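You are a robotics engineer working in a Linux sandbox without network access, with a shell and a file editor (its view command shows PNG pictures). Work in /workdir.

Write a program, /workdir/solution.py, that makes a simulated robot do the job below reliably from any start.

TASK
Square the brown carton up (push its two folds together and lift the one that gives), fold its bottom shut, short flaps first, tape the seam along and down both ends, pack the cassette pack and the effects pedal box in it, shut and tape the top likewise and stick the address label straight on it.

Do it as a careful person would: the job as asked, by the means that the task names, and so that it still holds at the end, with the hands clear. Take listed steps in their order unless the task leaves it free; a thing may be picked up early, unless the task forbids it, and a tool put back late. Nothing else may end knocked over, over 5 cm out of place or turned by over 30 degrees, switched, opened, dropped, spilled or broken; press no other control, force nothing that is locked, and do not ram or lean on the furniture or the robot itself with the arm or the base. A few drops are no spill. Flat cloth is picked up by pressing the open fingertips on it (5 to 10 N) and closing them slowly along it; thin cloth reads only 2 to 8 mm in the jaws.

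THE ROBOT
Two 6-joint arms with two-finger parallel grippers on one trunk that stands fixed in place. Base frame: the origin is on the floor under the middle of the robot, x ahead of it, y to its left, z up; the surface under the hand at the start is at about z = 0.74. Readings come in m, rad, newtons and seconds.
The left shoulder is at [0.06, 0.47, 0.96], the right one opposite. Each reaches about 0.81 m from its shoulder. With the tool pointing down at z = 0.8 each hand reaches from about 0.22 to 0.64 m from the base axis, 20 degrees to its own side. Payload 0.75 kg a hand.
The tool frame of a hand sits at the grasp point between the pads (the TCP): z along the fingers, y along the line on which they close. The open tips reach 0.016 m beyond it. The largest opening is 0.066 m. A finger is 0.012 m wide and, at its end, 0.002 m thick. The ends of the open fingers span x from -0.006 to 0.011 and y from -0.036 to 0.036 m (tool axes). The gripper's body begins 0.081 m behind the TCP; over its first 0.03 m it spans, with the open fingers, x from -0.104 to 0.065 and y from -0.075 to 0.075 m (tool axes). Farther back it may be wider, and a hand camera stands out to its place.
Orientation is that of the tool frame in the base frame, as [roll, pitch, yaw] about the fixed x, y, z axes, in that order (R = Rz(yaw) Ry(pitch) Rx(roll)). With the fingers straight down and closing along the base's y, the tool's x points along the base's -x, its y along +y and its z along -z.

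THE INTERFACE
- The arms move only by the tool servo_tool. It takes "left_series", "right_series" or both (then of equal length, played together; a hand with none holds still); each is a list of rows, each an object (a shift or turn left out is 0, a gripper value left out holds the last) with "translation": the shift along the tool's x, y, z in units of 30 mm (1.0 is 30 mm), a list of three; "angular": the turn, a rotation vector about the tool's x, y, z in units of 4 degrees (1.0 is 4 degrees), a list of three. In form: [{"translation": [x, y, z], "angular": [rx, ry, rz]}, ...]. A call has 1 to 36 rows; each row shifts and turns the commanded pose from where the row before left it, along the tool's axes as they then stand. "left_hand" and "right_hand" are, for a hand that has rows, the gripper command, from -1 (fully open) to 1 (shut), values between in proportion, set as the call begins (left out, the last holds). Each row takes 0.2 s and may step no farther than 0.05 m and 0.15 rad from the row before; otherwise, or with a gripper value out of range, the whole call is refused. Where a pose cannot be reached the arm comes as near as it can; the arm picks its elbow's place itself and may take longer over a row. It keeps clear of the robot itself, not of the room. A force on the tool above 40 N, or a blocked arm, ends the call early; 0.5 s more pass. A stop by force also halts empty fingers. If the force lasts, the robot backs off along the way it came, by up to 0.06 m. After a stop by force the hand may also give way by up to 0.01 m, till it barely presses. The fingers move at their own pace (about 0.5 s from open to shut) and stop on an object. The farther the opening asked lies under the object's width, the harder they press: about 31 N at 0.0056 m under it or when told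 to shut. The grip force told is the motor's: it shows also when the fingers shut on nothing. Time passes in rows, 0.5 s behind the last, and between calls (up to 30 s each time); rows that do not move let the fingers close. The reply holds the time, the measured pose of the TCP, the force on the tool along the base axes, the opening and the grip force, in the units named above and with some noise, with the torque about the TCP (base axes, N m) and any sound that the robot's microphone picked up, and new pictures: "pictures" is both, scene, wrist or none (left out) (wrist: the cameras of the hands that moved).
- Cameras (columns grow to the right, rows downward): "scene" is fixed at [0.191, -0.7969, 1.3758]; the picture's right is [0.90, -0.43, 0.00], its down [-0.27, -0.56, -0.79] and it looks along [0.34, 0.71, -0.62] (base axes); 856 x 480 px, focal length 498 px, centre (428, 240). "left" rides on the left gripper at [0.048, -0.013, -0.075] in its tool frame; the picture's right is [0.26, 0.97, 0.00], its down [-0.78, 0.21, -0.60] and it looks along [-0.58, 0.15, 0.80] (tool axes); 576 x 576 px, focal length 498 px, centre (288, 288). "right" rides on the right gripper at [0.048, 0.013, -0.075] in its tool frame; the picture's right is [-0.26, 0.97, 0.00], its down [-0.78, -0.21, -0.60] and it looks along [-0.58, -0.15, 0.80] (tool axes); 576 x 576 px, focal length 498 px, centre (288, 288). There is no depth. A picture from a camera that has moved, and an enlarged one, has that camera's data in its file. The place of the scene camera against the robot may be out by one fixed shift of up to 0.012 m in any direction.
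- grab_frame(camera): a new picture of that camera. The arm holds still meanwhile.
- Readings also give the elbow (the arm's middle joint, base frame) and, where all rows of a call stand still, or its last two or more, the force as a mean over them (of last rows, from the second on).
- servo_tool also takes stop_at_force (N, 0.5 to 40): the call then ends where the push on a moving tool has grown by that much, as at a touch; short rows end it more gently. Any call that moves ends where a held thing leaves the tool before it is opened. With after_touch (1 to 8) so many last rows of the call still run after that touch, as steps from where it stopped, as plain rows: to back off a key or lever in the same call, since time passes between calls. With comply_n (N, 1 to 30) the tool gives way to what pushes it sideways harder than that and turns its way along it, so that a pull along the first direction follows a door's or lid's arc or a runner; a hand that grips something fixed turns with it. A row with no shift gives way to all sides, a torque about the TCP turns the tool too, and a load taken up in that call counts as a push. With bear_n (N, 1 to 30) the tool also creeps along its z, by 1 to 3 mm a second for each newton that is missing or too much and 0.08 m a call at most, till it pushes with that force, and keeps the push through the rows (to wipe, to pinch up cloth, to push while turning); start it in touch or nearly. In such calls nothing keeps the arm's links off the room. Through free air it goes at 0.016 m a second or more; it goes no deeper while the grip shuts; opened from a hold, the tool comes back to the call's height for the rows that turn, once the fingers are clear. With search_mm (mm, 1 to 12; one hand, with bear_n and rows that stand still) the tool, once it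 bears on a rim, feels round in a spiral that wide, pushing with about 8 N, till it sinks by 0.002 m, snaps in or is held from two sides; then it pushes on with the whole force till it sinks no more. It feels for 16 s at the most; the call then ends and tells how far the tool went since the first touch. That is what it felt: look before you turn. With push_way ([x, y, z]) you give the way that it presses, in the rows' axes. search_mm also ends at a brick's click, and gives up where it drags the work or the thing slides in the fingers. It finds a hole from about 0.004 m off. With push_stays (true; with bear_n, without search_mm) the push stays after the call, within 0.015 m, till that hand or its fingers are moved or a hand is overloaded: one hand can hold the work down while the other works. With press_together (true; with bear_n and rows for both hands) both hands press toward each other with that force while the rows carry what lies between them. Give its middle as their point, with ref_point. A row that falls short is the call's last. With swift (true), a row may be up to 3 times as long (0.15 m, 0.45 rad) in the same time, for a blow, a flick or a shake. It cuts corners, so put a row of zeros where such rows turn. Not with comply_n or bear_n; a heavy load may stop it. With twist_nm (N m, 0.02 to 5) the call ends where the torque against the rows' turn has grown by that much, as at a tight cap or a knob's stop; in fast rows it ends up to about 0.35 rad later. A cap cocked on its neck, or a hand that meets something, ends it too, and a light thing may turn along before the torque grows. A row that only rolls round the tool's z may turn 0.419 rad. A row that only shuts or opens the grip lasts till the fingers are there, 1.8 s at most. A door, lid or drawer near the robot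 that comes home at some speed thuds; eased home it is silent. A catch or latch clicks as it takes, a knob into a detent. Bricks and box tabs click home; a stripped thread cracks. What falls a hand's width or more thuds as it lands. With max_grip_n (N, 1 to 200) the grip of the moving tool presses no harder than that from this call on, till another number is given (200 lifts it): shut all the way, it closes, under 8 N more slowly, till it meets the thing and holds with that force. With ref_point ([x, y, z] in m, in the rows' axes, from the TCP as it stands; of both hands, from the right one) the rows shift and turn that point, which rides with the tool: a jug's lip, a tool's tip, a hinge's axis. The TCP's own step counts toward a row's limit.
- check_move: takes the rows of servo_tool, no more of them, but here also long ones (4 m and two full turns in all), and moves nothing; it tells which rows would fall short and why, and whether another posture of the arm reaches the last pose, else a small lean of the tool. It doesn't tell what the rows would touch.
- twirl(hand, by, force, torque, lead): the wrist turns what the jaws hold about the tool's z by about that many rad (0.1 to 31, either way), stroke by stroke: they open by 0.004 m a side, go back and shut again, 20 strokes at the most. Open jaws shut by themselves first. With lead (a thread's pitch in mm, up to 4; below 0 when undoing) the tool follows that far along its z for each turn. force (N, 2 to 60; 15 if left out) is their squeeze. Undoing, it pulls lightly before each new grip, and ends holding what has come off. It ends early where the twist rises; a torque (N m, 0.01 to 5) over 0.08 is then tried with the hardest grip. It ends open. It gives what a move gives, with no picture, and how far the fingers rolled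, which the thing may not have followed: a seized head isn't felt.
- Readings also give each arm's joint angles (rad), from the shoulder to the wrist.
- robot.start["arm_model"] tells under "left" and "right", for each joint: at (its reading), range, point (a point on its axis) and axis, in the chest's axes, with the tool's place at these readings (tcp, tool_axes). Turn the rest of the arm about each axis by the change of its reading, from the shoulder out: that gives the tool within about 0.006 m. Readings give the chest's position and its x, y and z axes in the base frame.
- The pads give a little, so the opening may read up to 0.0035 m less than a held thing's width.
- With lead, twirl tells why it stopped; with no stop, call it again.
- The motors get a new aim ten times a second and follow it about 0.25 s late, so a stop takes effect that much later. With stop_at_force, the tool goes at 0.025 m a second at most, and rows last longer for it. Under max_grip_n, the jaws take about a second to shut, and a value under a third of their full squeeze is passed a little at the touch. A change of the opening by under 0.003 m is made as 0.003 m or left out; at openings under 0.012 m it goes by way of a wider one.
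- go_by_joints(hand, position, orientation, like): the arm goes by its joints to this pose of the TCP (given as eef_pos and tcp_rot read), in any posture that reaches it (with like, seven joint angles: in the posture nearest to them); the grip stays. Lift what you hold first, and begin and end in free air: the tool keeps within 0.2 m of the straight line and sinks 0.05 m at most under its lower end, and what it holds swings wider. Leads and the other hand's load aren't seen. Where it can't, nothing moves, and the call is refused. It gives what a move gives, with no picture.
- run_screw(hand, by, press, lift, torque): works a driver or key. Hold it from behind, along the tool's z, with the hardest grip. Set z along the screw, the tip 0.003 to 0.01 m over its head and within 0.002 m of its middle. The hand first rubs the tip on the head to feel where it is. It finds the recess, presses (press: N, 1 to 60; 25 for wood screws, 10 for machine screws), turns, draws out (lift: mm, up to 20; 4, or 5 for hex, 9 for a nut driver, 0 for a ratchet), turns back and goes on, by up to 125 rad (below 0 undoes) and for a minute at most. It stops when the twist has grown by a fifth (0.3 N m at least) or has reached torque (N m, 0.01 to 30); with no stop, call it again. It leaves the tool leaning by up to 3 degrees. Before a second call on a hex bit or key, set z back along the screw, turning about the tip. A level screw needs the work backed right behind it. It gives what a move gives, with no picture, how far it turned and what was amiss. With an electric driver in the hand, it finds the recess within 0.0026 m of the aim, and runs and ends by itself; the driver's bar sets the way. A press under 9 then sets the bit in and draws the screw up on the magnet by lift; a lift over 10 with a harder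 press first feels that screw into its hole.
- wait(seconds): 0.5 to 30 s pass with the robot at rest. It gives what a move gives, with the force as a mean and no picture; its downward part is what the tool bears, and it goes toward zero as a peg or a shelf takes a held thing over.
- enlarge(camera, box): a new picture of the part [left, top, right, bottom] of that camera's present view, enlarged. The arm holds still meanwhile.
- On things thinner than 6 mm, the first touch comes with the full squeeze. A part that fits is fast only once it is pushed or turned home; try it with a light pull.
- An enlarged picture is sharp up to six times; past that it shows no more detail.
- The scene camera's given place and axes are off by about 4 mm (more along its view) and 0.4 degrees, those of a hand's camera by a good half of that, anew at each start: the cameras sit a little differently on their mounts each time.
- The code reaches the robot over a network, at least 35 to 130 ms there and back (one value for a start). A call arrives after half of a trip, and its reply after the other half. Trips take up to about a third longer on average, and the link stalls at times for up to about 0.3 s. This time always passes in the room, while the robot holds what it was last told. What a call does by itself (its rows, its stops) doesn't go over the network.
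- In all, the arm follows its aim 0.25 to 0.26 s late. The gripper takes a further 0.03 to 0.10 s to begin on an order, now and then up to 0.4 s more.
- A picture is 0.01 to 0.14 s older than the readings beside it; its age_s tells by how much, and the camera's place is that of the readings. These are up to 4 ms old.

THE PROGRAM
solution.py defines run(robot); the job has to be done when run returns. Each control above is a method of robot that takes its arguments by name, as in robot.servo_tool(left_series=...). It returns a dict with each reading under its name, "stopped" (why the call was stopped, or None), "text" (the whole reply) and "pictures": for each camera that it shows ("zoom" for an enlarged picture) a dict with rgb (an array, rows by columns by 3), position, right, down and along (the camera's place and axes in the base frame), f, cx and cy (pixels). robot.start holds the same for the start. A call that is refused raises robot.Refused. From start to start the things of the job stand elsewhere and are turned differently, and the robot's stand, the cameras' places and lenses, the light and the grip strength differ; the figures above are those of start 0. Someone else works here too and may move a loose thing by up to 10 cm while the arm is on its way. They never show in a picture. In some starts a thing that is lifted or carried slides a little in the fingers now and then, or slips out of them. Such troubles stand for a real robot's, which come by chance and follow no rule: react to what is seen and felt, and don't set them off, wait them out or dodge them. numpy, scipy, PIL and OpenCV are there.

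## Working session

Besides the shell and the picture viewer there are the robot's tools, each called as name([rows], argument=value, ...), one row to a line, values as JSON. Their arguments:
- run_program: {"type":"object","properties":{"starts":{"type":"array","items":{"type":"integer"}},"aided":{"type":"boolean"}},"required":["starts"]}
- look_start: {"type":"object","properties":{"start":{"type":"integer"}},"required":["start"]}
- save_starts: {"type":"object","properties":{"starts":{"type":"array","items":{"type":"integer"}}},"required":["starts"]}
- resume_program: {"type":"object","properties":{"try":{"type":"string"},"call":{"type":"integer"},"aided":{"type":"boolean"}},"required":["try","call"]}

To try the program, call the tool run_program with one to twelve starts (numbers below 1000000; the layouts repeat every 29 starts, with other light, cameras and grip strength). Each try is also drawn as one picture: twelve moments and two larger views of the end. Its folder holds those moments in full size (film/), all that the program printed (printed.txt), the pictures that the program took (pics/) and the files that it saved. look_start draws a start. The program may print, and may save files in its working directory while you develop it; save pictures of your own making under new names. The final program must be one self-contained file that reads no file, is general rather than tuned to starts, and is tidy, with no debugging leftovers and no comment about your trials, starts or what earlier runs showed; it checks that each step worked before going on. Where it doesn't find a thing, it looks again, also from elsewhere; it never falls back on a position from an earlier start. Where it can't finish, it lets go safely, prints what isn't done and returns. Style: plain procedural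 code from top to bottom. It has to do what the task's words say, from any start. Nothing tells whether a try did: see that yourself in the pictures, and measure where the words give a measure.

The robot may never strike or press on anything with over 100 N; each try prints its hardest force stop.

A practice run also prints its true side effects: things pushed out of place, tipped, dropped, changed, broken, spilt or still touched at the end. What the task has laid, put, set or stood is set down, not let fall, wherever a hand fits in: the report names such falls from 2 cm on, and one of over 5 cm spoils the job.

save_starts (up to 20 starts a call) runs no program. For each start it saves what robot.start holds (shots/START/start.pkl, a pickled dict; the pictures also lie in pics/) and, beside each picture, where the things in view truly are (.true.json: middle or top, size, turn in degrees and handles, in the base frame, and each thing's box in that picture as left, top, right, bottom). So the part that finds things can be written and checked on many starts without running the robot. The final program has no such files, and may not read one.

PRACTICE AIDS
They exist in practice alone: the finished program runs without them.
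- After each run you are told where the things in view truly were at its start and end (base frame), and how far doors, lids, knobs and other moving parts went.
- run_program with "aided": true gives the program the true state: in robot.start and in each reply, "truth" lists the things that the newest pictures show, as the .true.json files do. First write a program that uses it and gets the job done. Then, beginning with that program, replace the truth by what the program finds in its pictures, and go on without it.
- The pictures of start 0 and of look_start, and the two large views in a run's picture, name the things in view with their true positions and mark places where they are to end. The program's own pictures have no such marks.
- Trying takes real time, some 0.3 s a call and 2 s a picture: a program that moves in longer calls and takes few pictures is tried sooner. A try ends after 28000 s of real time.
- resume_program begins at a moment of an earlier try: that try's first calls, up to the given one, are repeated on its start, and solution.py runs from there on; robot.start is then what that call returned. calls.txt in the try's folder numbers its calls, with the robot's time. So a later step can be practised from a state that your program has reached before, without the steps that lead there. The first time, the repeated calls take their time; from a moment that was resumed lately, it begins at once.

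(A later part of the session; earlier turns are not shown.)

```bash
cd /workdir && cat f/10_base.py f/20_arm.py
```

```text
"""Sets up the flat carton, packs it, tapes it and labels it.

The arms and cameras are first calibrated on the leaflet. Things are then found by
fitting their edges to the pictures, and every step is checked before the next one.
Lengths are in metres, forces in newtons, joint angles in radians and all other
angles in degrees.
"""
import re
from itertools import combinations, product
from types import SimpleNamespace

import cv2
import numpy as np
from scipy.optimize import least_squares
from scipy.spatial.transform import Rotation

S = SimpleNamespace()      # what is known of the robot and of the things on the table


class Trouble(Exception):
    """A step did not work."""


# ---------------------------------------------------------------- geometry

def vec(*values):
    return np.array(values[0] if len(values) == 1 else values, float)


UP = vec(0, 0, 1)
TABLE = 0.74


def norm(v):
    return np.linalg.norm(v, axis=-1)


def unit(v):
    return v / norm(v)[..., None]


def wrap(angle, period=360):
    return (angle + period / 2) % period - period / 2


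def sin(angle):
    return np.sin(np.radians(angle))


def cos(angle):
    return np.cos(np.radians(angle))


def heading(yaw):
    return vec(cos(yaw), sin(yaw), 0)


def yaw_of(v):
    return np.degrees(np.arctan2(v[1], v[0]))


def rot(rotvec):
    return Rotation.from_rotvec(rotvec).as_matrix()


def rotvec(R):
    return Rotation.from_matrix(R).as_rotvec()


def turn(axis, angle):
    return rot(axis * np.radians(angle))


def frame(z, x):
    """The axes with this z, and with x as near to the given one as it can be."""
    z = unit(z)
    x = unit(x - z * (x @ z))
    return np.column_stack([x, np.cross(z, x), z])


def lean(side, angle):
    """The direction of fingers that point down from a hand leaning to that side."""
    return -side * sin(angle) - UP * cos(angle)


def at_height(p, z):
    return vec(p[0], p[1], z)


def between(keys, steps):
    """The rows of numbers after the first one, with steps filled in between."""
    keys = vec(keys)
    return [a + (b - a) * k / steps for a, b in zip(keys, keys[1:]) for k in range(1, steps + 1)]


def block(origin, R, low, high):
    """A box as (middle, axes, half sizes), from its corners in the given frame."""
    low, high = vec(low), vec(high)
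    return origin + R @ (low + high) / 2, R, (high - low) / 2


def box_distance(points, box):
    middle, R, half = box
    out = np.abs((points - middle) @ R) - half
    return norm(np.maximum(out, 0)) + np.minimum(out.max(-1), 0)


def balls_in(box, radius):
    """Balls (x, y, z, r) that roughly fill a box."""
    middle, R, half = box
    inner = np.maximum(half - radius * 0.75, 0)
    grid = vec(list(product(*(np.linspace(-e, e, 1 + int(np.ceil(1.6 * e / radius))) for e in inner))))
    return np.column_stack([middle + grid @ R.T, np.full(len(grid), radius)])


# ---------------------------------------------------------------- the arms

HANDS = LEFT, RIGHT = 'left', 'right'
OTHER = {LEFT: RIGHT, RIGHT: LEFT}
SIDE = {LEFT: -1.0, RIGHT: 1.0}
SHOULDER = {LEFT: vec(0.06, 0.47, 0.96), RIGHT: vec(0.06, -0.47, 0.96)}
UPPER_ARM, CRANK, FOREARM, HAND = 0.30585, 0.1959, 0.3, 0.1997
LOWEST = vec(-2.2, -1.815, 0.30, -3.05, -1.83, -3.05)
HIGHEST = vec(2.2, 1.22, 3.0, 3.05, 2.199, 3.05)
TIP = 0.016                # the fingertips lie this far beyond the TCP
WIDE = 0.066
DOWN = frame(-UP, vec(-1, 0, 0))
TRUNK = [block(np.zeros(3), np.eye(3), (-0.3, -0.6, 0), (0.167, 0.6, 0.841)),
         block(np.zeros(3), np.eye(3), (-0.3, -0.6, 0), (0.06, 0.6, 0.9))]


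def about_axis(axis, angle):
    i, j = (axis + 1) % 3, (axis + 2) % 3
    R = np.zeros(np.shape(angle) + (3, 3))
    R[..., axis, axis] = 1
    R[..., i, i] = R[..., j, j] = np.cos(angle)
    R[..., j, i], R[..., i, j] = np.sin(angle), -np.sin(angle)
    return R


def links(h, q):
    """TCP, tool axes, elbow and wrist for one posture or for an array of them."""
    q = np.moveaxis(q, -1, 0)
    base = about_axis(2, q[0])
    elbow = SHOULDER[h] + (base @ about_axis(1, q[1] + CRANK))[..., 2] * UPPER_ARM
    fore = base @ about_axis(1, q[1] + q[2])
    wrist = elbow + fore[..., 2] * FOREARM
    R = fore @ about_axis(2, q[3]) @ about_axis(1, q[4]) @ about_axis(2, q[5])
    return wrist + R[..., 2] * HAND, R, elbow, wrist


def tool_pose(h, q):
    return links(h, q)[:2]


def postures(h, p, R):
    """The two postures (wrist bent either way) that give a pose, if it is in reach."""
    d = p - R[:, 2] * HAND - SHOULDER[h]
    far = norm(d)
    if not 0.05 < far < UPPER_ARM + FOREARM:
        return []
    q0, slope = np.arctan2(d[1], d[0]), np.arctan2(norm(d[:2]), d[2])
    q1 = slope - np.arccos((UPPER_ARM ** 2 + far ** 2 - FOREARM ** 2) / (2 * UPPER_ARM * far)) - CRANK
    q2 = slope + np.arccos((FOREARM ** 2 + far ** 2 - UPPER_ARM ** 2) / (2 * FOREARM * far)) - q1
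    M = (about_axis(2, q0) @ about_axis(1, q1 + q2)).T @ R
    q3, q4, q5 = np.arctan2(M[1, 2], M[0, 2]), np.arccos(np.clip(M[2, 2], -1, 1)), np.arctan2(M[2, 1], -M[2, 0])
    return [vec(q0, q1, q2, q3, q4, q5), wrap(vec(q0, q1, q2, q3 + np.pi, -q4, q5 + np.pi), 2 * np.pi)]


def slack(h, q):
    """How far the joints stay from their limits."""
    q = q - S.offset[h]
    return np.minimum(q - LOWEST, HIGHEST - q).min()


def follow(h, q, poses):
    """The postures that lead on from q through the poses, or None if the arm cannot follow."""
    out = []
    for pose in poses:
        options = postures(h, *pose[:2])
        if not options:
            return None
        step = min((wrap(option - q, 2 * np.pi) for option in options), key=lambda d: np.abs(d).sum())
        q = q + step
        if slack(h, q) < 0.02:
            return None
        out.append(q)
    return vec(out)


def jacobian(h, q):
    p, R, elbow, wrist = links(h, q)
    base = about_axis(2, q[0])
    fore = base @ about_axis(1, q[1] + q[2])
    axes = vec(UP, base[:, 1], base[:, 1], fore[:, 2], (fore @ about_axis(2, q[3]))[:, 1], R[:, 2])
    through = vec(SHOULDER[h], SHOULDER[h], elbow, wrist, wrist, wrist)
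    return np.hstack([np.cross(axes, p - through), axes]).T


def torques(h, q, force, point):
    """Joint torques for a force (base axes) that the tool exerts at a point (tool axes)."""
    return jacobian(h, q).T @ np.r_[force, np.cross(tool_pose(h, q)[1] @ point, force)]


# ---------------------------------------------------------------- keeping clear

def arm_balls(h, q, width, carried=True):
    """Centres and radii of balls that fill the arm and what it holds, for an array of postures."""
    finger = vec([0.002, 0.002, 0.011, 0.005], [0.006, 0.003, -0.003, 0.006], [-0.003, 0.003, -0.003, 0.006],
                 [0.009, 0.006, -0.02, 0.008], [-0.008, 0.006, -0.02, 0.008], [0.013, 0.009, -0.04, 0.011],
                 [-0.013, 0.009, -0.04, 0.011], [0.015, 0.012, -0.062, 0.014], [-0.015, 0.012, -0.062, 0.014])
    finger = finger + vec(0, width / 2, 0, 0)
    body = [[x, y, -0.095, 0.02] for x in (-0.009, 0.009) for y in (-0.06, -0.03, 0, 0.03, 0.06)]
    body += [[0.052, 0.013 * SIDE[h], -0.083, 0.02], [-0.08, 0, -0.112, 0.032], [-0.045, 0, -0.13, 0.018],
             [0, 0, -0.135, 0.038], [0, 0, -0.17, 0.038], [0, 0, -0.2, 0.038]]
    local = np.vstack([finger, finger * vec(1, -1, 1, 1), body, S.carried[h] if carried else np.zeros((0, 4))])
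    p, R, elbow, wrist = links(h, q)
    t = np.linspace(0.15, 1, 7)[:, None]
    centres = np.concatenate([p[:, None] + local[:, :3] @ np.swapaxes(R, 1, 2),
                              wrist[:, None] + t * (elbow - wrist)[:, None],
                              elbow[:, None] + t[:4] * (SHOULDER[h] - elbow)[:, None]], 1)
    return centres, np.r_[local[:, 3], [0.038] * 7, [0.045] * 4]


def clearance(h, q, skip=(), width=None, carried=True):
    """For each posture, the least distance from the arm to everything that is not skipped."""
    centres, radii = arm_balls(h, np.atleast_2d(q), S.width[h] if width is None else width, carried)
    gaps = [box_distance(centres, box) for name, boxes in S.things.items() if name not in skip for box in boxes]
    gaps += [box_distance(centres, box) for box in TRUNK if 'trunk' not in skip]
    if 'table' not in skip:
        gaps.append(centres[..., 2] - TABLE)
    if 'arm' not in skip:
        others, other_radii = arm_balls(OTHER[h], S.q[OTHER[h]][None], S.width[OTHER[h]])
        square = (centres ** 2).sum(-1)[..., None] + (others[0] ** 2).sum(-1) - 2 * centres @ others[0].T
        gaps.append((np.sqrt(np.maximum(square, 0)) - other_radii).min(-1))
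    return (np.min(gaps, 0) - radii).min(1)


def route(h, goal):
    """Postures by which the arm gets to the goal without touching anything, or None."""
    start = S.q[h]
    ends = [(q, min(S.gap, clearance(h, q)[0] - 0.003)) for q in (start, goal)]

    def free(a, b):
        line = np.linspace(a, b, 2 + int(np.abs(b - a).max() / 0.04))
        need = np.min([np.minimum(S.gap, gap + 0.06 * np.abs(line - q).max(1)) for q, gap in ends], 0)
        return (clearance(h, line) >= need).all()

    def raised(q):
        p, R = tool_pose(h, q)
        higher = [follow(h, q, [(p + UP * z - R[:, 2] * back, R)]) for z in (0.05, 0.12, 0.2) for back in (0, 0.05)]
        higher = [x[0] for x in higher if x is not None] + [q - vec(0, a, 0, 0, 0, 0) for a in (0.2, 0.4, 0.7)]
        return [q] + [x for x in higher if slack(h, x) > 0.05 and free(q, x)]

    if free(start, goal):
        return [goal]
    outs, ins = raised(start), raised(goal)
    ways = [[a, b] for a in outs for b in ins]
    for _ in range(400):
        a, b = outs[S.rng.integers(len(outs))], ins[S.rng.integers(len(ins))]
        via = a + (b - a) * S.rng.uniform(0, 1, 6) + S.rng.normal(0, 0.3, 6) - vec(0, 0.2, 0, 0, 0, 0)
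        if slack(h, via) > 0.05:
            ways.append([a, via, b])
    weight = vec(3, 3, 2, 1, 1, 0.5)
    for way in sorted(ways, key=lambda w: norm(np.diff([start, *w, goal], axis=0) * weight).sum() + len(w)):
        if all(free(a, b) for a, b in zip(way, way[1:])):
            return [q for q in way if q is not start and q is not goal] + [goal]
    return None
```

```bash
cd /workdir && cat f/25_move.py
```

```text
# ---------------------------------------------------------------- moving
# A pose is (position, axes) or (position, axes, force that the hand is to exert).

PLAY = vec(2.4, 8.2, 6.8, 2.7, 3.8, 3.5) / 1000      # how far friction keeps each joint behind its aim
SAG = vec(0, 3.6, 1.9, 12.5, 4.8, 20) / 1000         # give per N m of the arm's own weight
STIFFNESS = vec(260, 285, 300, 48, 90, 12)
NO_FORCE = np.zeros(3)


def joint_signs(h):
    return vec(SIDE[h], 1, 1, SIDE[h], 1, SIDE[h])


def read_pose(h):
    return vec(S.reply[h + '_eef_pos']), Rotation.from_euler('xyz', S.reply[h + '_tcp_rot']).as_matrix()


def take_readings(reply):
    """Notes where the arms are. The coarse joint readings are refined with the pose reading."""
    S.reply = reply
    S.heard += reply.get('heard') or ''
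    for h in HANDS:
        q = vec(reply[h + '_joint angles'])[[0, 1, 3, 4, 5, 6]] * joint_signs(h)
        (p, R), (p0, R0), J = read_pose(h), tool_pose(h, q), jacobian(h, q)
        miss = np.r_[p - p0, rotvec(R @ R0.T)]
        S.q[h] = q + J.T @ np.linalg.solve(J @ J.T + np.diag([0.003] * 3 + [0.1] * 3), miss) + S.offset[h]
        S.width[h] = reply[h + '_width']


def where(h):
    return tool_pose(h, S.q[h])


def aim(h):
    return tool_pose(h, S.goal[h])


def aim_here(h):
    """Starts afresh from where the arm has got to, as the robot does after a stop."""
    S.goal[h], S.way[h], S.trim[h], S.bend[h] = S.q[h], np.zeros(6), np.zeros(6), np.zeros(6)
    S.sent[h] = tool_pose(h, command(h, S.q[h], NO_FORCE))


def command(h, q, force):
    """The posture to ask for, so that the soft joints rest at q while the hand exerts the force."""
    elbow, wrist = links(h, q)[2:]
    outward = heading(np.degrees(q[0]))
    upper, fore = (elbow - SHOULDER[h]) @ outward, (wrist - elbow) @ outward
    own = torques(h, q, UP * 7.85, vec(-0.008, 0, -0.11)) - vec(0, 10.8 * upper + 3.4 * fore, 3.4 * fore, 0, 0, 0)
    push = torques(h, q, force, S.contact[h])
    load = torques(h, q, UP * S.load[h][0], S.load[h][1])
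    bend = push / STIFFNESS
    S.way[h] = np.clip(S.way[h] + (q - S.goal[h] + 0.15 * (bend - S.bend[h])) / 0.0015, -1, 1)
    S.goal[h], S.bend[h], S.force[h] = q, bend, force
    play = PLAY + vec(0, 0.00155 * abs(own + push + load)[1], 0, 0, 0, 0)
    return q - S.offset[h] + S.trim[h] + SAG * own + bend + load / STIFFNESS + play * S.way[h]


def line(a, b, step, spin, count=1):
    """The poses after a, up to b, at most a step and a spin (degrees) apart."""
    (p, R, F), (p2, R2, F2) = (*a, NO_FORCE)[:3], (*b, NO_FORCE)[:3]
    w = rotvec(R.T @ R2)
    count = int(np.ceil(max(count, norm(p2 - p) / step, np.degrees(norm(w)) / spin, norm(F2 - F) / 2.5)))
    return [(p + (p2 - p) * t, R @ rot(w * t), F + (F2 - F) * t) for t in np.arange(1, count + 1) / count]


def through(poses, step=0.02, spin=6):
    return [pose for a, b in zip(poses, poses[1:]) for pose in line(a, b, step, spin)]


def path(h, *poses, step=0.02, spin=6):
    """The rows from the hand's present aim through the poses."""
    return through([(*aim(h), S.force[h]), *poses], step, spin)


def check_grips():
    for h in HANDS:
        if S.width[h] < 0.5 * S.gripped[h]:
            S.gripped[h] = 0
            raise Trouble(f'something slipped out of the {h} hand')


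def was_stopped():
    """Tells whether the last call ended early for a harmless reason. Any other reason is trouble."""
    stopped = S.reply['stopped']
    for h in HANDS if stopped else ():
        aim_here(h)
    check_grips()
    if stopped and 'left the tool' not in stopped:
        raise Trouble('a hand met something')
    return bool(stopped)


def as_row(a, b):
    return {'translation': (a[1].T @ (b[0] - a[0]) / 0.03).tolist(),
            'angular': (np.degrees(rotvec(a[1].T @ b[1])) / 4).tolist()}


def play(paths, grips=None, tries=6):
    """Plays lists of poses, one list a hand, together. grips gives openings to go to."""
    count = max(len(poses) for poses in paths.values())
    paths = {h: poses + poses[-1:] * (count - len(poses)) for h, poses in paths.items()}
    plans = {h: follow(h, S.goal[h], poses) for h, poses in paths.items()}
    if any(plan is None for plan in plans.values()) or not tries:
        raise Trouble('a pose cannot be reached')
    resting = {h: [(*aim(h), S.force[h])] * count for h in HANDS}
    sent, steps = {h: [S.sent[h]] for h in paths}, []
    for k in range(count):
        asked = {h: tool_pose(h, command(h, plans[h][k], (*paths[h][k], NO_FORCE)[2])) for h in paths}
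        parts = max(len(line(sent[h][-1], asked[h], 0.048, 8.3)) for h in paths)
        steps += [k] * parts
        for h in paths:
            sent[h] += [pose[:2] for pose in line(sent[h][-1], asked[h], 0.048, 8.3, parts)]
            S.sent[h] = sent[h][-1]
    hands = {h + '_hand': float(np.clip(1 - 2 * width / WIDE, -1, 1)) for h, width in (grips or {}).items()}
    S.gripped.update({h: 0 for h in grips or {}})
    for k in range(0, len(steps), 36):
        rows = {h + '_series': list(map(as_row, sent[h][k:k + 36], sent[h][k + 1:])) for h in paths}
        take_readings(S.robot.servo_tool(**rows, **hands))
        short = dict(re.findall(r'(left|right) hand out of reach.*?row (\d+)', S.reply['text']))
        if short and not S.reply['stopped']:
            row = k + min(map(int, short.values()))
            return fall_short({h: sent[h][row - (h in short):] for h in paths}, {h: plans[h][steps[row - 1]] for h in paths})
        if was_stopped():
            row = re.search(r'row (\d+)', S.reply['stopped'])
            done = steps[min(k + int(row[1]) - 1, len(steps) - 1) if row else k]
            return play({h: poses[done:done + 1] + poses[done:] for h, poses in (resting | paths).items()}, grips, tries - 1)


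def fall_short(rest, goals):
    """The robot has ended a move at the first of these poses. That will do if the last one is near."""
    for h, poses in rest.items():
        S.sent[h], S.goal[h] = poses[0], goals[h]
    check_grips()
    if max(norm(poses[-1][0] - poses[0][0]) for poses in rest.values()) > 0.016:
        raise Trouble('a pose cannot be reached')


def move(h, *poses, step=0.02, spin=6, grip=None):
    play({h: path(h, *poses, step=step, spin=spin)}, None if grip is None else {h: grip})


def shift(h, by, step=0.02, grip=None):
    p, R = aim(h)
    move(h, (p + by, R), step=step, grip=grip)


def grip(h, width):
    play({h: [(*aim(h), S.force[h])] * 2}, {h: width})


def press(h, force):
    move(h, (*aim(h), force))


def lag(h):
    """How far the point with which the hand works stays behind its aim."""
    (p, R), (p2, R2) = aim(h), where(h)
    return p - p2 + (R - R2) @ S.contact[h]


def feel(h, pose, force, most=0.015):
    """Presses on the surface that should be at the pose, and tells how far off it really is."""
    way, off = unit(force), np.zeros(3)
    while norm(off) < most:
        move(h, (pose[0] + off, pose[1], force), step=0.005)
        miss = lag(h) @ way
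        off = off - way * miss
        if miss > -0.002:
            break
    if norm(off) > most:
        raise Trouble(f'the {h} hand did not meet what it felt for')
    move(h, (pose[0] + off, pose[1], force))
    return off


def poised(point, R, x=0.0, y=0.0):
    """The pose that puts the fingertips (or a point beside them) at a place."""
    return point - R @ vec(x, y, TIP), R


def moved(pose, by):
    return (pose[0] + by, *pose[1:])


def turned(pose, point, axis, angle):
    Q = turn(axis, angle)
    return (point + Q @ (pose[0] - point), Q @ pose[1], *pose[2:])


def settle(h, tolerance=0.0015):
    """In free air: corrects what friction has left of the last move."""
    play({h: [aim(h)] * 2})
    for _ in range(3):
        if norm(lag(h)) < tolerance:
            return
        miss = S.goal[h] - S.q[h]
        S.trim[h] = S.trim[h] + np.where(miss * S.way[h] > 0, np.clip(miss, -0.015, 0.015), 0)
        S.way[h] = np.where(np.abs(miss) > 0.002, np.sign(miss), S.way[h])
        play({h: [aim(h)] * 4})


def pause(seconds):
    take_readings(S.robot.wait(seconds=seconds))


def hop(h, q, splits=4):
    """One move by the joints. A move that the robot refuses is made in two halves."""
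    asked = command(h, q, NO_FORCE)
    p, R = S.sent[h] = tool_pose(h, asked)
    try:
        take_readings(S.robot.go_by_joints(hand=h, position=p.tolist(),
                                           orientation=Rotation.from_matrix(R).as_euler('xyz').tolist(),
                                           like=np.insert(asked * joint_signs(h), 2, 0).tolist()))
    except S.robot.Refused:
        aim_here(h)
        if not splits:
            raise Trouble(f'the {h} arm would not take a posture')
        hop(h, (S.q[h] + q) / 2, splits - 1)
        hop(h, q, splits - 1)
    was_stopped()


def travel(h, goal):
    """Takes the arm to a posture through free air."""
    way = route(h, goal)
    if way is None:
        raise Trouble(f'there is no free way for the {h} arm')
    for end in way:
        start = S.q[h]
        aim_here(h)
        for q in np.linspace(start, end, 2 + int(np.max(np.abs(end - start) / vec(0.7, 0.5, 0.6, 1.6, 1, 3))))[1:]:
            hop(h, q)


def plans(h, poses):
    """The arrays of postures, one for each way of bending the wrist, that lead through the poses."""
    rows = [poses[0]] + through(poses, 0.03, 8)
    found = [follow(h, q, rows) for q in postures(h, *poses[0][:2])]
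    return [q for q in found if q is not None and np.abs(np.diff(q, axis=0)).max(initial=0) < 0.6]


def ease(h, plan):
    """How far a plan stays from the joint limits and from the stretched wrist."""
    return min(slack(h, plan), np.abs(plan[:, 4]).min() + 0.15, 0.35)


def approach(h, *poses, grip_to=None):
    """Travels to the first pose, in a posture from which the hand can go on through the others."""
    options = plans(h, poses)
    if not options:
        raise Trouble(f'a place is out of reach of the {h} hand')
    if grip_to is not None:
        grip(h, grip_to)
    travel(h, max(options, key=lambda q: ease(h, q) - 0.02 * np.abs(q[0] - S.q[h]).sum())[0])


def take_up(h, balls=(), weight=0.0, middle=NO_FORCE):
    """Notes what the hand carries (in tool axes), or that it carries nothing."""
    S.gripped[h] = S.width[h] if weight else 0
    S.carried[h], S.load[h], S.contact[h] = vec(balls).reshape(-1, 4), (weight, middle), vec(0, 0, TIP)


def in_tool(h, balls):
    p, R = where(h)
    return np.column_stack([(balls[:, :3] - p) @ R, balls[:, 3]])
```

```bash
cd /workdir && cat f/30_see.py f/40_cal.py
```

```text
# ---------------------------------------------------------------- seeing

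SCENE = 'scene'


def mount(h):
    """Where a hand's camera sits, in tool axes."""
    s = SIDE[h]
    return vec(0.048, 0.013 * s, -0.075), frame(vec(-0.579, -0.153 * s, 0.801), vec(-0.255 * s, 0.967, 0))


def view_of(picture, camera):
    """A picture with its camera's pose as the robot reports it."""
    R = frame(vec(picture['along']), vec(picture['right']))
    return SimpleNamespace(rgb=picture['rgb'], camera=camera, p=vec(picture['position']), R=R, f=picture['f'],
                           middle=vec(picture['cx'], picture['cy']) - 0.5,
                           q={h: S.q[h] - S.offset[h] for h in HANDS}, width=dict(S.width))


def true_pose(view, offset, errors):
    """The camera's real pose, given the joint offsets and the errors of the cameras' mounts."""
    error = errors[view.camera]
    p, R = view.p + view.R @ error[:3], view.R @ rot(error[3:])
    if view.camera == SCENE:
        return p, R
    q = view.q[view.camera]
    (a, b), (Ra, Rb) = tool_pose(view.camera, vec(q, q + offset[view.camera]))
    return b + Rb @ Ra.T @ (p - a), Rb @ Ra.T @ R


def corrected(view):
    p, R = true_pose(view, S.offset, S.camera_error)
    return SimpleNamespace(**{**vars(view), 'p': p, 'R': R})


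def raw_view(camera):
    return view_of(S.robot.grab_frame(camera=camera)['pictures'][camera], camera)


def picture(camera):
    return corrected(raw_view(camera))


def raw_close_up(point, radius):
    """An enlarged scene picture that shows a ball of this radius."""
    scene = corrected(S.scene)
    size = vec(scene.rgb.shape[1::-1])
    half = np.minimum(size / size[1] * radius * scene.f / ((point - scene.p) @ scene.R[:, 2]), size / 2)
    middle = np.clip(project(scene, point), half, size - half)
    box = [int(round(x)) for x in np.r_[middle - half, middle + half]]
    return view_of(S.robot.enlarge(camera=SCENE, box=box)['pictures']['zoom'], SCENE)


def close_up(point, radius):
    return corrected(raw_close_up(point, radius))


def project(view, points):
    d = (points - view.p) @ view.R
    return view.middle + view.f * d[..., :2] / np.maximum(d[..., 2:], 0.01)


def inside(view, pixels, margin=2):
    return ((pixels > margin) & (pixels < vec(view.rgb.shape[1::-1]) - margin - 1)).all(-1)


def sample(image, pixels):
    """The image's values at an array of pixel positions."""
    flat = pixels.reshape(-1, 2).astype(np.float32)
    padded = np.resize(flat, (len(flat) // 1000 + 1, 1000, 2))
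    values = cv2.remap(image, padded, None, cv2.INTER_LINEAR, borderMode=cv2.BORDER_REPLICATE)
    return values.reshape(-1, *image.shape[2:])[:len(flat)].reshape(pixels.shape[:-1] + image.shape[2:])


def behind_balls(eye, points, centres, radii):
    """Which points are hidden from the eye by the balls."""
    rays, centres = unit(points - eye), centres - eye
    along = rays @ centres.T
    return (((centres ** 2).sum(-1) - along ** 2 < radii ** 2) & (along > 0)
            & (along < norm(points - eye)[:, None])).any(1)


def behind_arms(view, points):
    hidden = np.zeros(len(points), bool)
    for h in HANDS:
        centres, radii = arm_balls(h, (view.q[h] + S.offset[h])[None], view.width[h], carried=False)
        apart = norm(centres[0] - view.p) > radii + 0.012
        hidden |= behind_balls(view.p, points, centres[0][apart], radii[apart] * 1.1 + 0.002)
    return hidden


def looking(h, eye, target, roll):
    """The tool pose that puts the hand's camera at the eye, turned toward the target."""
    along = unit(target - eye)
    p, R = mount(h)
    R = frame(along, turn(along, roll) @ np.cross(along, vec(0.6, 0.1, 0.8))) @ R.T
    return eye - R @ p, R


def tints(rgb):
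    """Redness, yellowness and brightness, all as logarithms."""
    r, g, b = np.moveaxis(np.log(cv2.GaussianBlur(rgb.astype(np.float32), (0, 0), 0.8) + 5), -1, 0)
    return np.dstack([r - g, g - b, g])


def table_tint(views):
    points = grid(np.arange(0.35, 0.65, 0.01), np.arange(-0.65, 0.25, 0.01), [TABLE])
    pixels = [project(view, points) for view in views]
    values = np.vstack([sample(tints(view.rgb), at)[inside(view, at)] for view, at in zip(views, pixels)])
    return np.median(values[values[:, 1] > np.percentile(values[:, 1], 85) - 0.15], 0)


def ramp(x, zero, one):
    return np.clip((x - zero) / (one - zero), 0, 1)


def placed(points, poses):
    """The points of a thing that stands at (x, y, yaw), for one pose or an array of them."""
    poses = vec(poses)
    R = about_axis(2, np.radians(poses[..., 2]))
    return points @ np.swapaxes(R, -1, -2) + (poses * vec(1, 1, 0))[..., None, :]


def grid(*axes):
    return vec(list(product(*axes)))


def match(view, marks, poses):
    """For each pose (x, y, yaw), how well a thing's marks (map, points, weight) agree with a picture."""
    pixels = [project(view, placed(points, poses)) for _, points, _ in marks]
    return sum(weight * (sample(values, at) * inside(view, at)).mean(-1)
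               for (values, _, weight), at in zip(marks, pixels))


def scan(view, marks, low, high, allowed=lambda poses: True):
    """The pose in a range that matches best, and its score."""
    count = int(np.clip(np.prod((vec(high) - low) / vec(0.016, 0.016, 12)), 3000, 90000))
    poses, spread = S.rng.uniform(low, high, (count, 3)), vec(0.012, 0.012, 8)
    for _ in range(6):
        scores = np.concatenate([match(view, marks, poses[k:k + 5000]) for k in range(0, len(poses), 5000)])
        scores = scores * allowed(poses)
        best = poses[np.argsort(-scores)[:100]]
        poses = np.vstack([best, np.clip(np.repeat(best, 25, 0) + S.rng.normal(0, spread, (2500, 3)), low, high)])
        spread = spread * 0.6
    return best[0], scores.max()


# ---------------------------------------------------------------- fitting shapes to edges
# A shape is a function from a list of numbers to (faces, lines): the parallelograms that
# can hide something, and the lines along which the picture should show an edge.

def face(corner, a, b):
    return vec(corner, corner + a, corner + a + b, corner + b)


def faces_of(box):
    middle, R, half = box
    e = 2 * (R * half).T
    low = middle - e.sum(0) / 2
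    return vec([face(low + k * e[i], e[i - 1], e[i - 2]) for i in range(3) for k in (0, 1)])


def outline(loops):
    return np.stack([loops, np.roll(loops, -1, -2)], -2).reshape(-1, 2, 3)


def behind_faces(eye, points, faces):
    a, b = faces[:, 1] - faces[:, 0], faces[:, 3] - faces[:, 0]
    local = np.linalg.inv(np.stack([a, b, unit(np.cross(a, b))], -1))
    start = np.einsum('fij,fj->fi', local, eye - faces[:, 0])
    end = np.einsum('fij,nfj->nfi', local, points[:, None] - faces[:, 0])
    crosses = (start[:, 2] * end[..., 2] < 0) & (np.abs(end[..., 2]) > 0.001)
    share = start[:, 2] / np.where(crosses, start[:, 2] - end[..., 2], 1)
    hit = start[:, :2] + share[..., None] * (end - start)[..., :2]
    return (crosses & (np.abs(hit - 0.5) < 0.495).all(-1)).any(1)


def visible(view, points, faces, name):
    others = [faces_of(box) for other, boxes in S.things.items() if other not in (name, 'unseen') for box in boxes]
    return (inside(view, project(view, points), 4) & ((points - view.p) @ view.R[:, 2] > 0.03)
            & ~behind_arms(view, points) & ~behind_faces(view.p, points, np.vstack([faces, *others])))


def cut_up(shape, x):
    """A function that gives the ends of the shape's lines, cut into short pieces."""
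    lines = shape(x)[1]
    single = np.unique(np.round(lines.mean(1) * 2000 + 0.123), axis=0, return_index=True)[1]
    counts = np.maximum(np.round(norm(lines[single, 1] - lines[single, 0]) / 0.014), 1).astype(int)
    index = np.repeat(single, counts)
    shares = np.vstack([(np.arange(n)[:, None] + vec(0, 1)) / n for n in counts])[..., None]
    return lambda y: (lambda ends: ends[:, :1] + shares * (ends[:, 1:] - ends[:, :1]))(shape(y)[1][index])


def edge_profiles(view, ends, reach):
    """How much of an edge the picture shows at each pixel across each piece, from 0 to 1."""
    if not hasattr(view, 'levels'):
        view.levels = np.log(cv2.GaussianBlur(view.rgb.astype('f4'), (0, 0), 0.7) + 10)
    a, b = np.moveaxis(project(view, ends), 1, 0)
    normals = unit((b - a)[:, ::-1] * vec(1, -1) + 1e-9)
    along = a[:, None] + np.linspace(0.05, 0.95, 8)[:, None] * (b - a)[:, None]
    across = np.arange(-reach - 1, reach + 2)[:, None] * normals[:, None]
    levels = sample(view.levels, along[:, None] + across[:, :, None]).mean(2)
    steps = levels[:, 2:] - levels[:, :-2]
    steps = norm(steps) + 2 * norm(steps - steps.mean(-1, keepdims=True))
    apart = (a + b)[:, None] / 2 - (a + b) / 2
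    beside = (np.abs((apart * normals).sum(-1)) < 3.5) & (np.abs(normals @ normals.T) > 0.95)
    shared = (beside * np.maximum(1 - norm(apart) / (norm(b - a) + 1), 0)).sum(0)
    return steps / (steps + 0.12), normals, np.minimum(norm(b - a) / 8, 1) / shared


def fit(views, shape, guess, spread, name, rounds=(1, 0.5, 0.2, 0.08)):
    """The numbers near the guess with which the shape's lines lie best on the pictures' edges.

    Also gives the score of the fit, in all and for each visible piece of line.
    """
    guess, spread = vec(guess), vec(spread)
    x, pieces = guess, cut_up(shape, guess)
    for scale in rounds:
        ends = pieces(x)
        moved = vec([pieces(x + step).mean(1) for step in np.diag(spread * 0.01)])
        tables, slopes, length = [], [], 0
        for view in views:
            seen = visible(view, ends.mean(1), shape(x)[0], name)
            if seen.any():
                profiles, normals, weights = edge_profiles(view, ends[seen], 60)
                shifts = project(view, moved[:, seen]) - project(view, ends[seen].mean(1))
                slopes.append((shifts * normals).sum(-1) * 100)
                profiles = profiles - cv2.blur(profiles, (25, 1))
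                slop = max(0.0008, 0.004 * scale) * view.f / norm(ends.mean((0, 1)) - view.p)
                tables.append(weights[:, None] * cv2.GaussianBlur(
                    cv2.dilate(profiles, np.ones((1, 1 + 2 * int(slop)))), (0, 0), max(0.7, slop / 2), sigmaY=0.01))
                length += weights.sum()
        if length < 8:
            return guess, 0, 0
        table, slope = np.vstack(tables), np.hstack(slopes)
        table[:, [0, -1]] = 0
        steps = S.rng.normal(0, scale, (1500, len(x))) * S.rng.uniform(0, 1.3, (1500, 1))
        for k in range(6):
            columns = np.clip(np.round(steps @ slope) + 60, 0, 120).astype(int)
            scores = table[np.arange(len(table)), columns].sum(1)
            order = np.argsort(0.25 * (((x - guess) / spread + steps) ** 2).sum(1) - scores)[:20]
            best, score = steps[order], scores[order[0]]
            change = S.rng.normal(0, scale * 0.5 * 0.65 ** k, (500, len(x))) * (S.rng.random((500, len(x))) < 0.6)
            steps = np.vstack([best, np.repeat(best, 25, 0) + change])
        x = x + best[0] * spread
    return x, score - 0.06 * length, score / length


def best_fit(views, shape, guesses, spread, name):
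    rough = [fit(views, shape, guess, spread, name, (1, 0.3)) for guess in guesses] if len(guesses) > 1 else []
    starts = [x for x, _, _ in sorted(rough, key=lambda found: -found[1])[:3]] or guesses
    return max((fit(views, shape, x, spread, name) for x in starts), key=lambda found: found[1])


# ---------------------------------------------------------------- calibration on the leaflet

LEAFLET_WIDTH, LEAFLET_HEIGHT, LEAFLET_SLOPE = 0.42, 0.3, 60


def leaflet_axes(pose):
    """The middle of the leaflet's foot and its axes: across, up the sheet and out of it."""
    back = heading(pose[2])
    across, up = np.cross(back, UP), back * cos(LEAFLET_SLOPE) + UP * sin(LEAFLET_SLOPE)
    return at_height(pose, TABLE), np.column_stack([across, up, np.cross(across, up)])


def find_leaflet(view):
    t = tints(view.rgb) - table_tint([view])
    white = (ramp(t[..., 1], -0.12, -0.22) * ramp(t[..., 2], -0.3, 0.1) - ramp(t[..., 1], -0.15, -0.05)).astype('f4')
    R, edge = leaflet_axes(vec(0, 0, 0))[1], LEAFLET_WIDTH / 2
    across, up = np.linspace(-edge + 0.02, edge - 0.02, 12), [0.02, 0.05, 0.08]
    marks = []
    for gap, sign in product((0.005, 0.02), (1, -1)):
        part = np.vstack([grid(across, [sign * gap], [0]), grid([sign * gap - edge, edge - sign * gap], up, [0])])
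        marks.append((white, part @ R.T + UP * TABLE, sign / 4))
    pose, score = scan(view, marks, (0.5, -0.5, -35), (1.0, 0.2, 35))
    if score < 0.35:
        raise Trouble('the leaflet was not found')
    return pose


def note_leaflet(pose):
    foot, R = leaflet_axes(pose)
    edge, level = LEAFLET_WIDTH / 2, turn(UP, pose[2])
    S.things['leaflet'] = [block(foot, R, (-edge, 0, -0.03), (edge, LEAFLET_HEIGHT + 0.01, 0.003)),
                           block(foot, level, (0.13, -edge, 0), (0.2, edge, 0.26))]


def leaflet_views(h, pose, count):
    """Pictures of the leaflet from postures that differ in every joint."""
    foot, R = leaflet_axes(pose)
    options = []
    for _ in range(1500):
        eye = S.rng.uniform((0.25, -0.45, 0.9), (0.58, 0.35, 1.2))
        target = foot + R @ S.rng.uniform((-0.08, 0.07, 0), (0.08, 0.18, 0))
        if 0.2 < norm(target - eye) < 0.55 and unit(eye - target) @ R[:, 2] > 0.55:
            options += [q for q in postures(h, *looking(h, eye, target, S.rng.uniform(0, 360)))
                        if slack(h, q) > 0.15 and abs(q[4]) > 0.15]
    options = vec(options)
    options = options[clearance(h, options) > S.gap]
    scaled = options / options.std(0) * vec(1.5, 1.5, 1.5, 1, 1, 0.7)
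    chosen = [0]
    while len(chosen) < count:
        chosen.append(norm(scaled[:, None] - scaled[chosen]).min(1).argmax())
    views, left = [], list(options[chosen])
    while left:
        q = left.pop(np.argmin([norm(q - S.q[h]) for q in left]))
        if route(h, q) is not None:
            travel(h, q)
            pause(0.6)
            views.append(raw_view(h))
    return views


def leaflet_features(view, pose):
    """Features of the leaflet as seen square on: places on the sheet, rays and descriptors."""
    foot, R = leaflet_axes(pose)
    across, up = np.meshgrid(np.arange(-0.25, 0.25, 0.0007), np.arange(-0.04, 0.34, 0.0007))
    sheet = foot + across[..., None] * R[:, 0] + up[..., None] * R[:, 1]
    pixels = project(view, sheet)
    grey = sample(cv2.cvtColor(view.rgb, cv2.COLOR_RGB2GRAY), pixels)
    grey = cv2.createCLAHE(2.0, (4, 4)).apply(grey)
    keys, descriptors = cv2.SIFT_create(1200).detectAndCompute(grey, inside(view, pixels, 8).astype(np.uint8))
    spots = vec([key.pt for key in keys]).reshape(-1, 2)
    rays = (sample(pixels.astype('f4'), spots) - view.middle) / view.f if keys else spots
    return spots * 0.0007, np.column_stack([rays, np.ones(len(rays))]), descriptors


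def matching_rays(a, b):
    if min(len(a[0]), len(b[0])) < 20:
        return None
    pairs = [(m.queryIdx, m.trainIdx) for m, n in cv2.BFMatcher().knnMatch(a[2], b[2], 2)
             if m.distance < 0.75 * n.distance and norm(a[0][m.queryIdx] - b[0][m.trainIdx]) < 0.15]
    if len(pairs) < 15:
        return None
    i, j = np.transpose(pairs)
    good = cv2.findHomography(a[0][i], b[0][j], cv2.RANSAC, 0.0012)[1][:, 0] > 0
    if good.sum() < max(14, 0.35 * len(pairs)):
        return None
    keep = S.rng.permutation(np.flatnonzero(good))[:40]
    return a[1][i[keep]], b[1][j[keep]]


def solve_calibration(views, pose):
    """Finds the joint offsets and camera errors with which all pictures of the leaflet agree."""
    features = [leaflet_features(view, pose) for view in views]
    links_found = [(i, j, matching_rays(features[i], features[j])) for i, j in combinations(range(len(views)), 2)]
    links_found = [link for link in links_found if link[2] is not None]
    for camera, need in ((LEFT, 8), (RIGHT, 8), (SCENE, 1)):
        if len({k for link in links_found for k in link[:2] if views[k].camera == camera}) < need:
            raise Trouble(f'the {camera} camera saw too little of the leaflet')
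    first, second = (np.concatenate([[link[k]] * len(link[2][0]) for link in links_found]) for k in (0, 1))
    rays_first, rays_second = (np.vstack([link[2][k] for link in links_found]) for k in (0, 1))
    foot, axes = leaflet_axes(pose)
    usual = np.r_[[0.04] * 12, ([0.003] * 3 + [0.004] * 3) * 2, [0.01] * 3, [0.007] * 3, 0.1, 0.1, 0.03]

    def unpack(x):
        x = x * usual
        return {LEFT: x[:6], RIGHT: x[6:12]}, {LEFT: x[12:18], RIGHT: x[18:24], SCENE: x[24:30]}, x[30:]

    def misses(x):
        offset, errors, (a, b, out) = unpack(x)
        p, R = (vec(part) for part in zip(*(true_pose(view, offset, errors) for view in views)))
        normal = axes @ vec(a, b, 1)
        rays = np.einsum('nij,nj->ni', R[first], rays_first)
        points = p[first] + rays * (((foot - p[first]) @ normal + out) / (rays @ normal))[:, None]
        d = np.einsum('nij,ni->nj', R[second], points - p[second])
        return (d[:, :2] / d[:, 2:] - rays_second[:, :2]).ravel() * 500

    x = np.zeros(len(usual))
    for scale in (30, 5, 1.5):
        weights = 0.15 / np.sqrt(1 + (misses(x) / scale) ** 2)
        x = least_squares(lambda y: np.r_[misses(y) * weights, y], x, max_nfev=8).x
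    if np.median(np.abs(misses(x))) > 1.5:
        raise Trouble('the pictures of the leaflet do not agree')
    return unpack(x)[:2]


def calibrate():
    for h in HANDS:
        park(h)
    S.scene = raw_view(SCENE)
    pose = find_leaflet(S.scene)
    note_leaflet(pose)
    foot, R = leaflet_axes(pose)
    views = [S.scene, raw_close_up(foot + R[:, 1] * 0.1, 0.17)]
    for attempt in range(2):
        for h in HANDS:
            views += leaflet_views(h, pose, 12)
            park(h)
        try:
            S.offset, S.camera_error = solve_calibration(views, pose)
            break
        except Trouble:
            if attempt:
                raise
    S.table_tint = {camera: table_tint([view for view in views if view.camera == camera]) for camera in S.camera_error}
    take_readings(S.reply)
    for h in HANDS:
        travel(h, S.rest[h])
    note_leaflet(find_leaflet(corrected(S.scene)))


def park(h):
    """Takes the arm aside, where it hides the least of the table from the scene camera."""
    if h not in S.rest:
        table = grid(np.arange(0.28, 0.8, 0.04), np.arange(-0.64, 0.34, 0.04), [TABLE + 0.04])
        options = [vec(-SIDE[h] * out, back, 1.75, 0, 1.35 - back, 0) for out in (-0.2, 0, 0.3, 0.6, 0.9)
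                   for back in (-0.3, -0.1, 0.1)]

        def hides(q):
            centres, radii = arm_balls(h, q[None], WIDE)
            return behind_balls(S.scene.p, table, centres[0], radii + 0.015).sum() + 4 * abs(q[0]) + abs(q[1] + 0.1)
        S.rest[h] = min(options, key=hides)
    if norm(S.q[h] - S.rest[h]) > 0.05:
        travel(h, S.rest[h])


def wake(robot):
    vars(S).clear()
    S.robot, S.rng = robot, np.random.default_rng(0)
    for name in 'q width goal sent force way trim bend carried load contact rest pose held gripped'.split():
        setattr(S, name, {})
    S.offset = {h: np.zeros(6) for h in HANDS}
    S.camera_error = {camera: np.zeros(6) for camera in (SCENE, LEFT, RIGHT)}
    S.things = {'unseen': [block(np.zeros(3), np.eye(3), (0.2, -0.9, 0), (1.1, 0.45, 0.82))],
                'wall': [block(np.zeros(3), np.eye(3), (0.95, -2, 0), (2, 2, 2))]}
    S.gap, S.over_fold, S.taped, S.heard = 0.04, 120, [], ''
    take_readings(robot.start)
    S.scene = view_of(robot.start['pictures'][SCENE], SCENE)
    for h in HANDS:
        take_up(h)
        aim_here(h)
```

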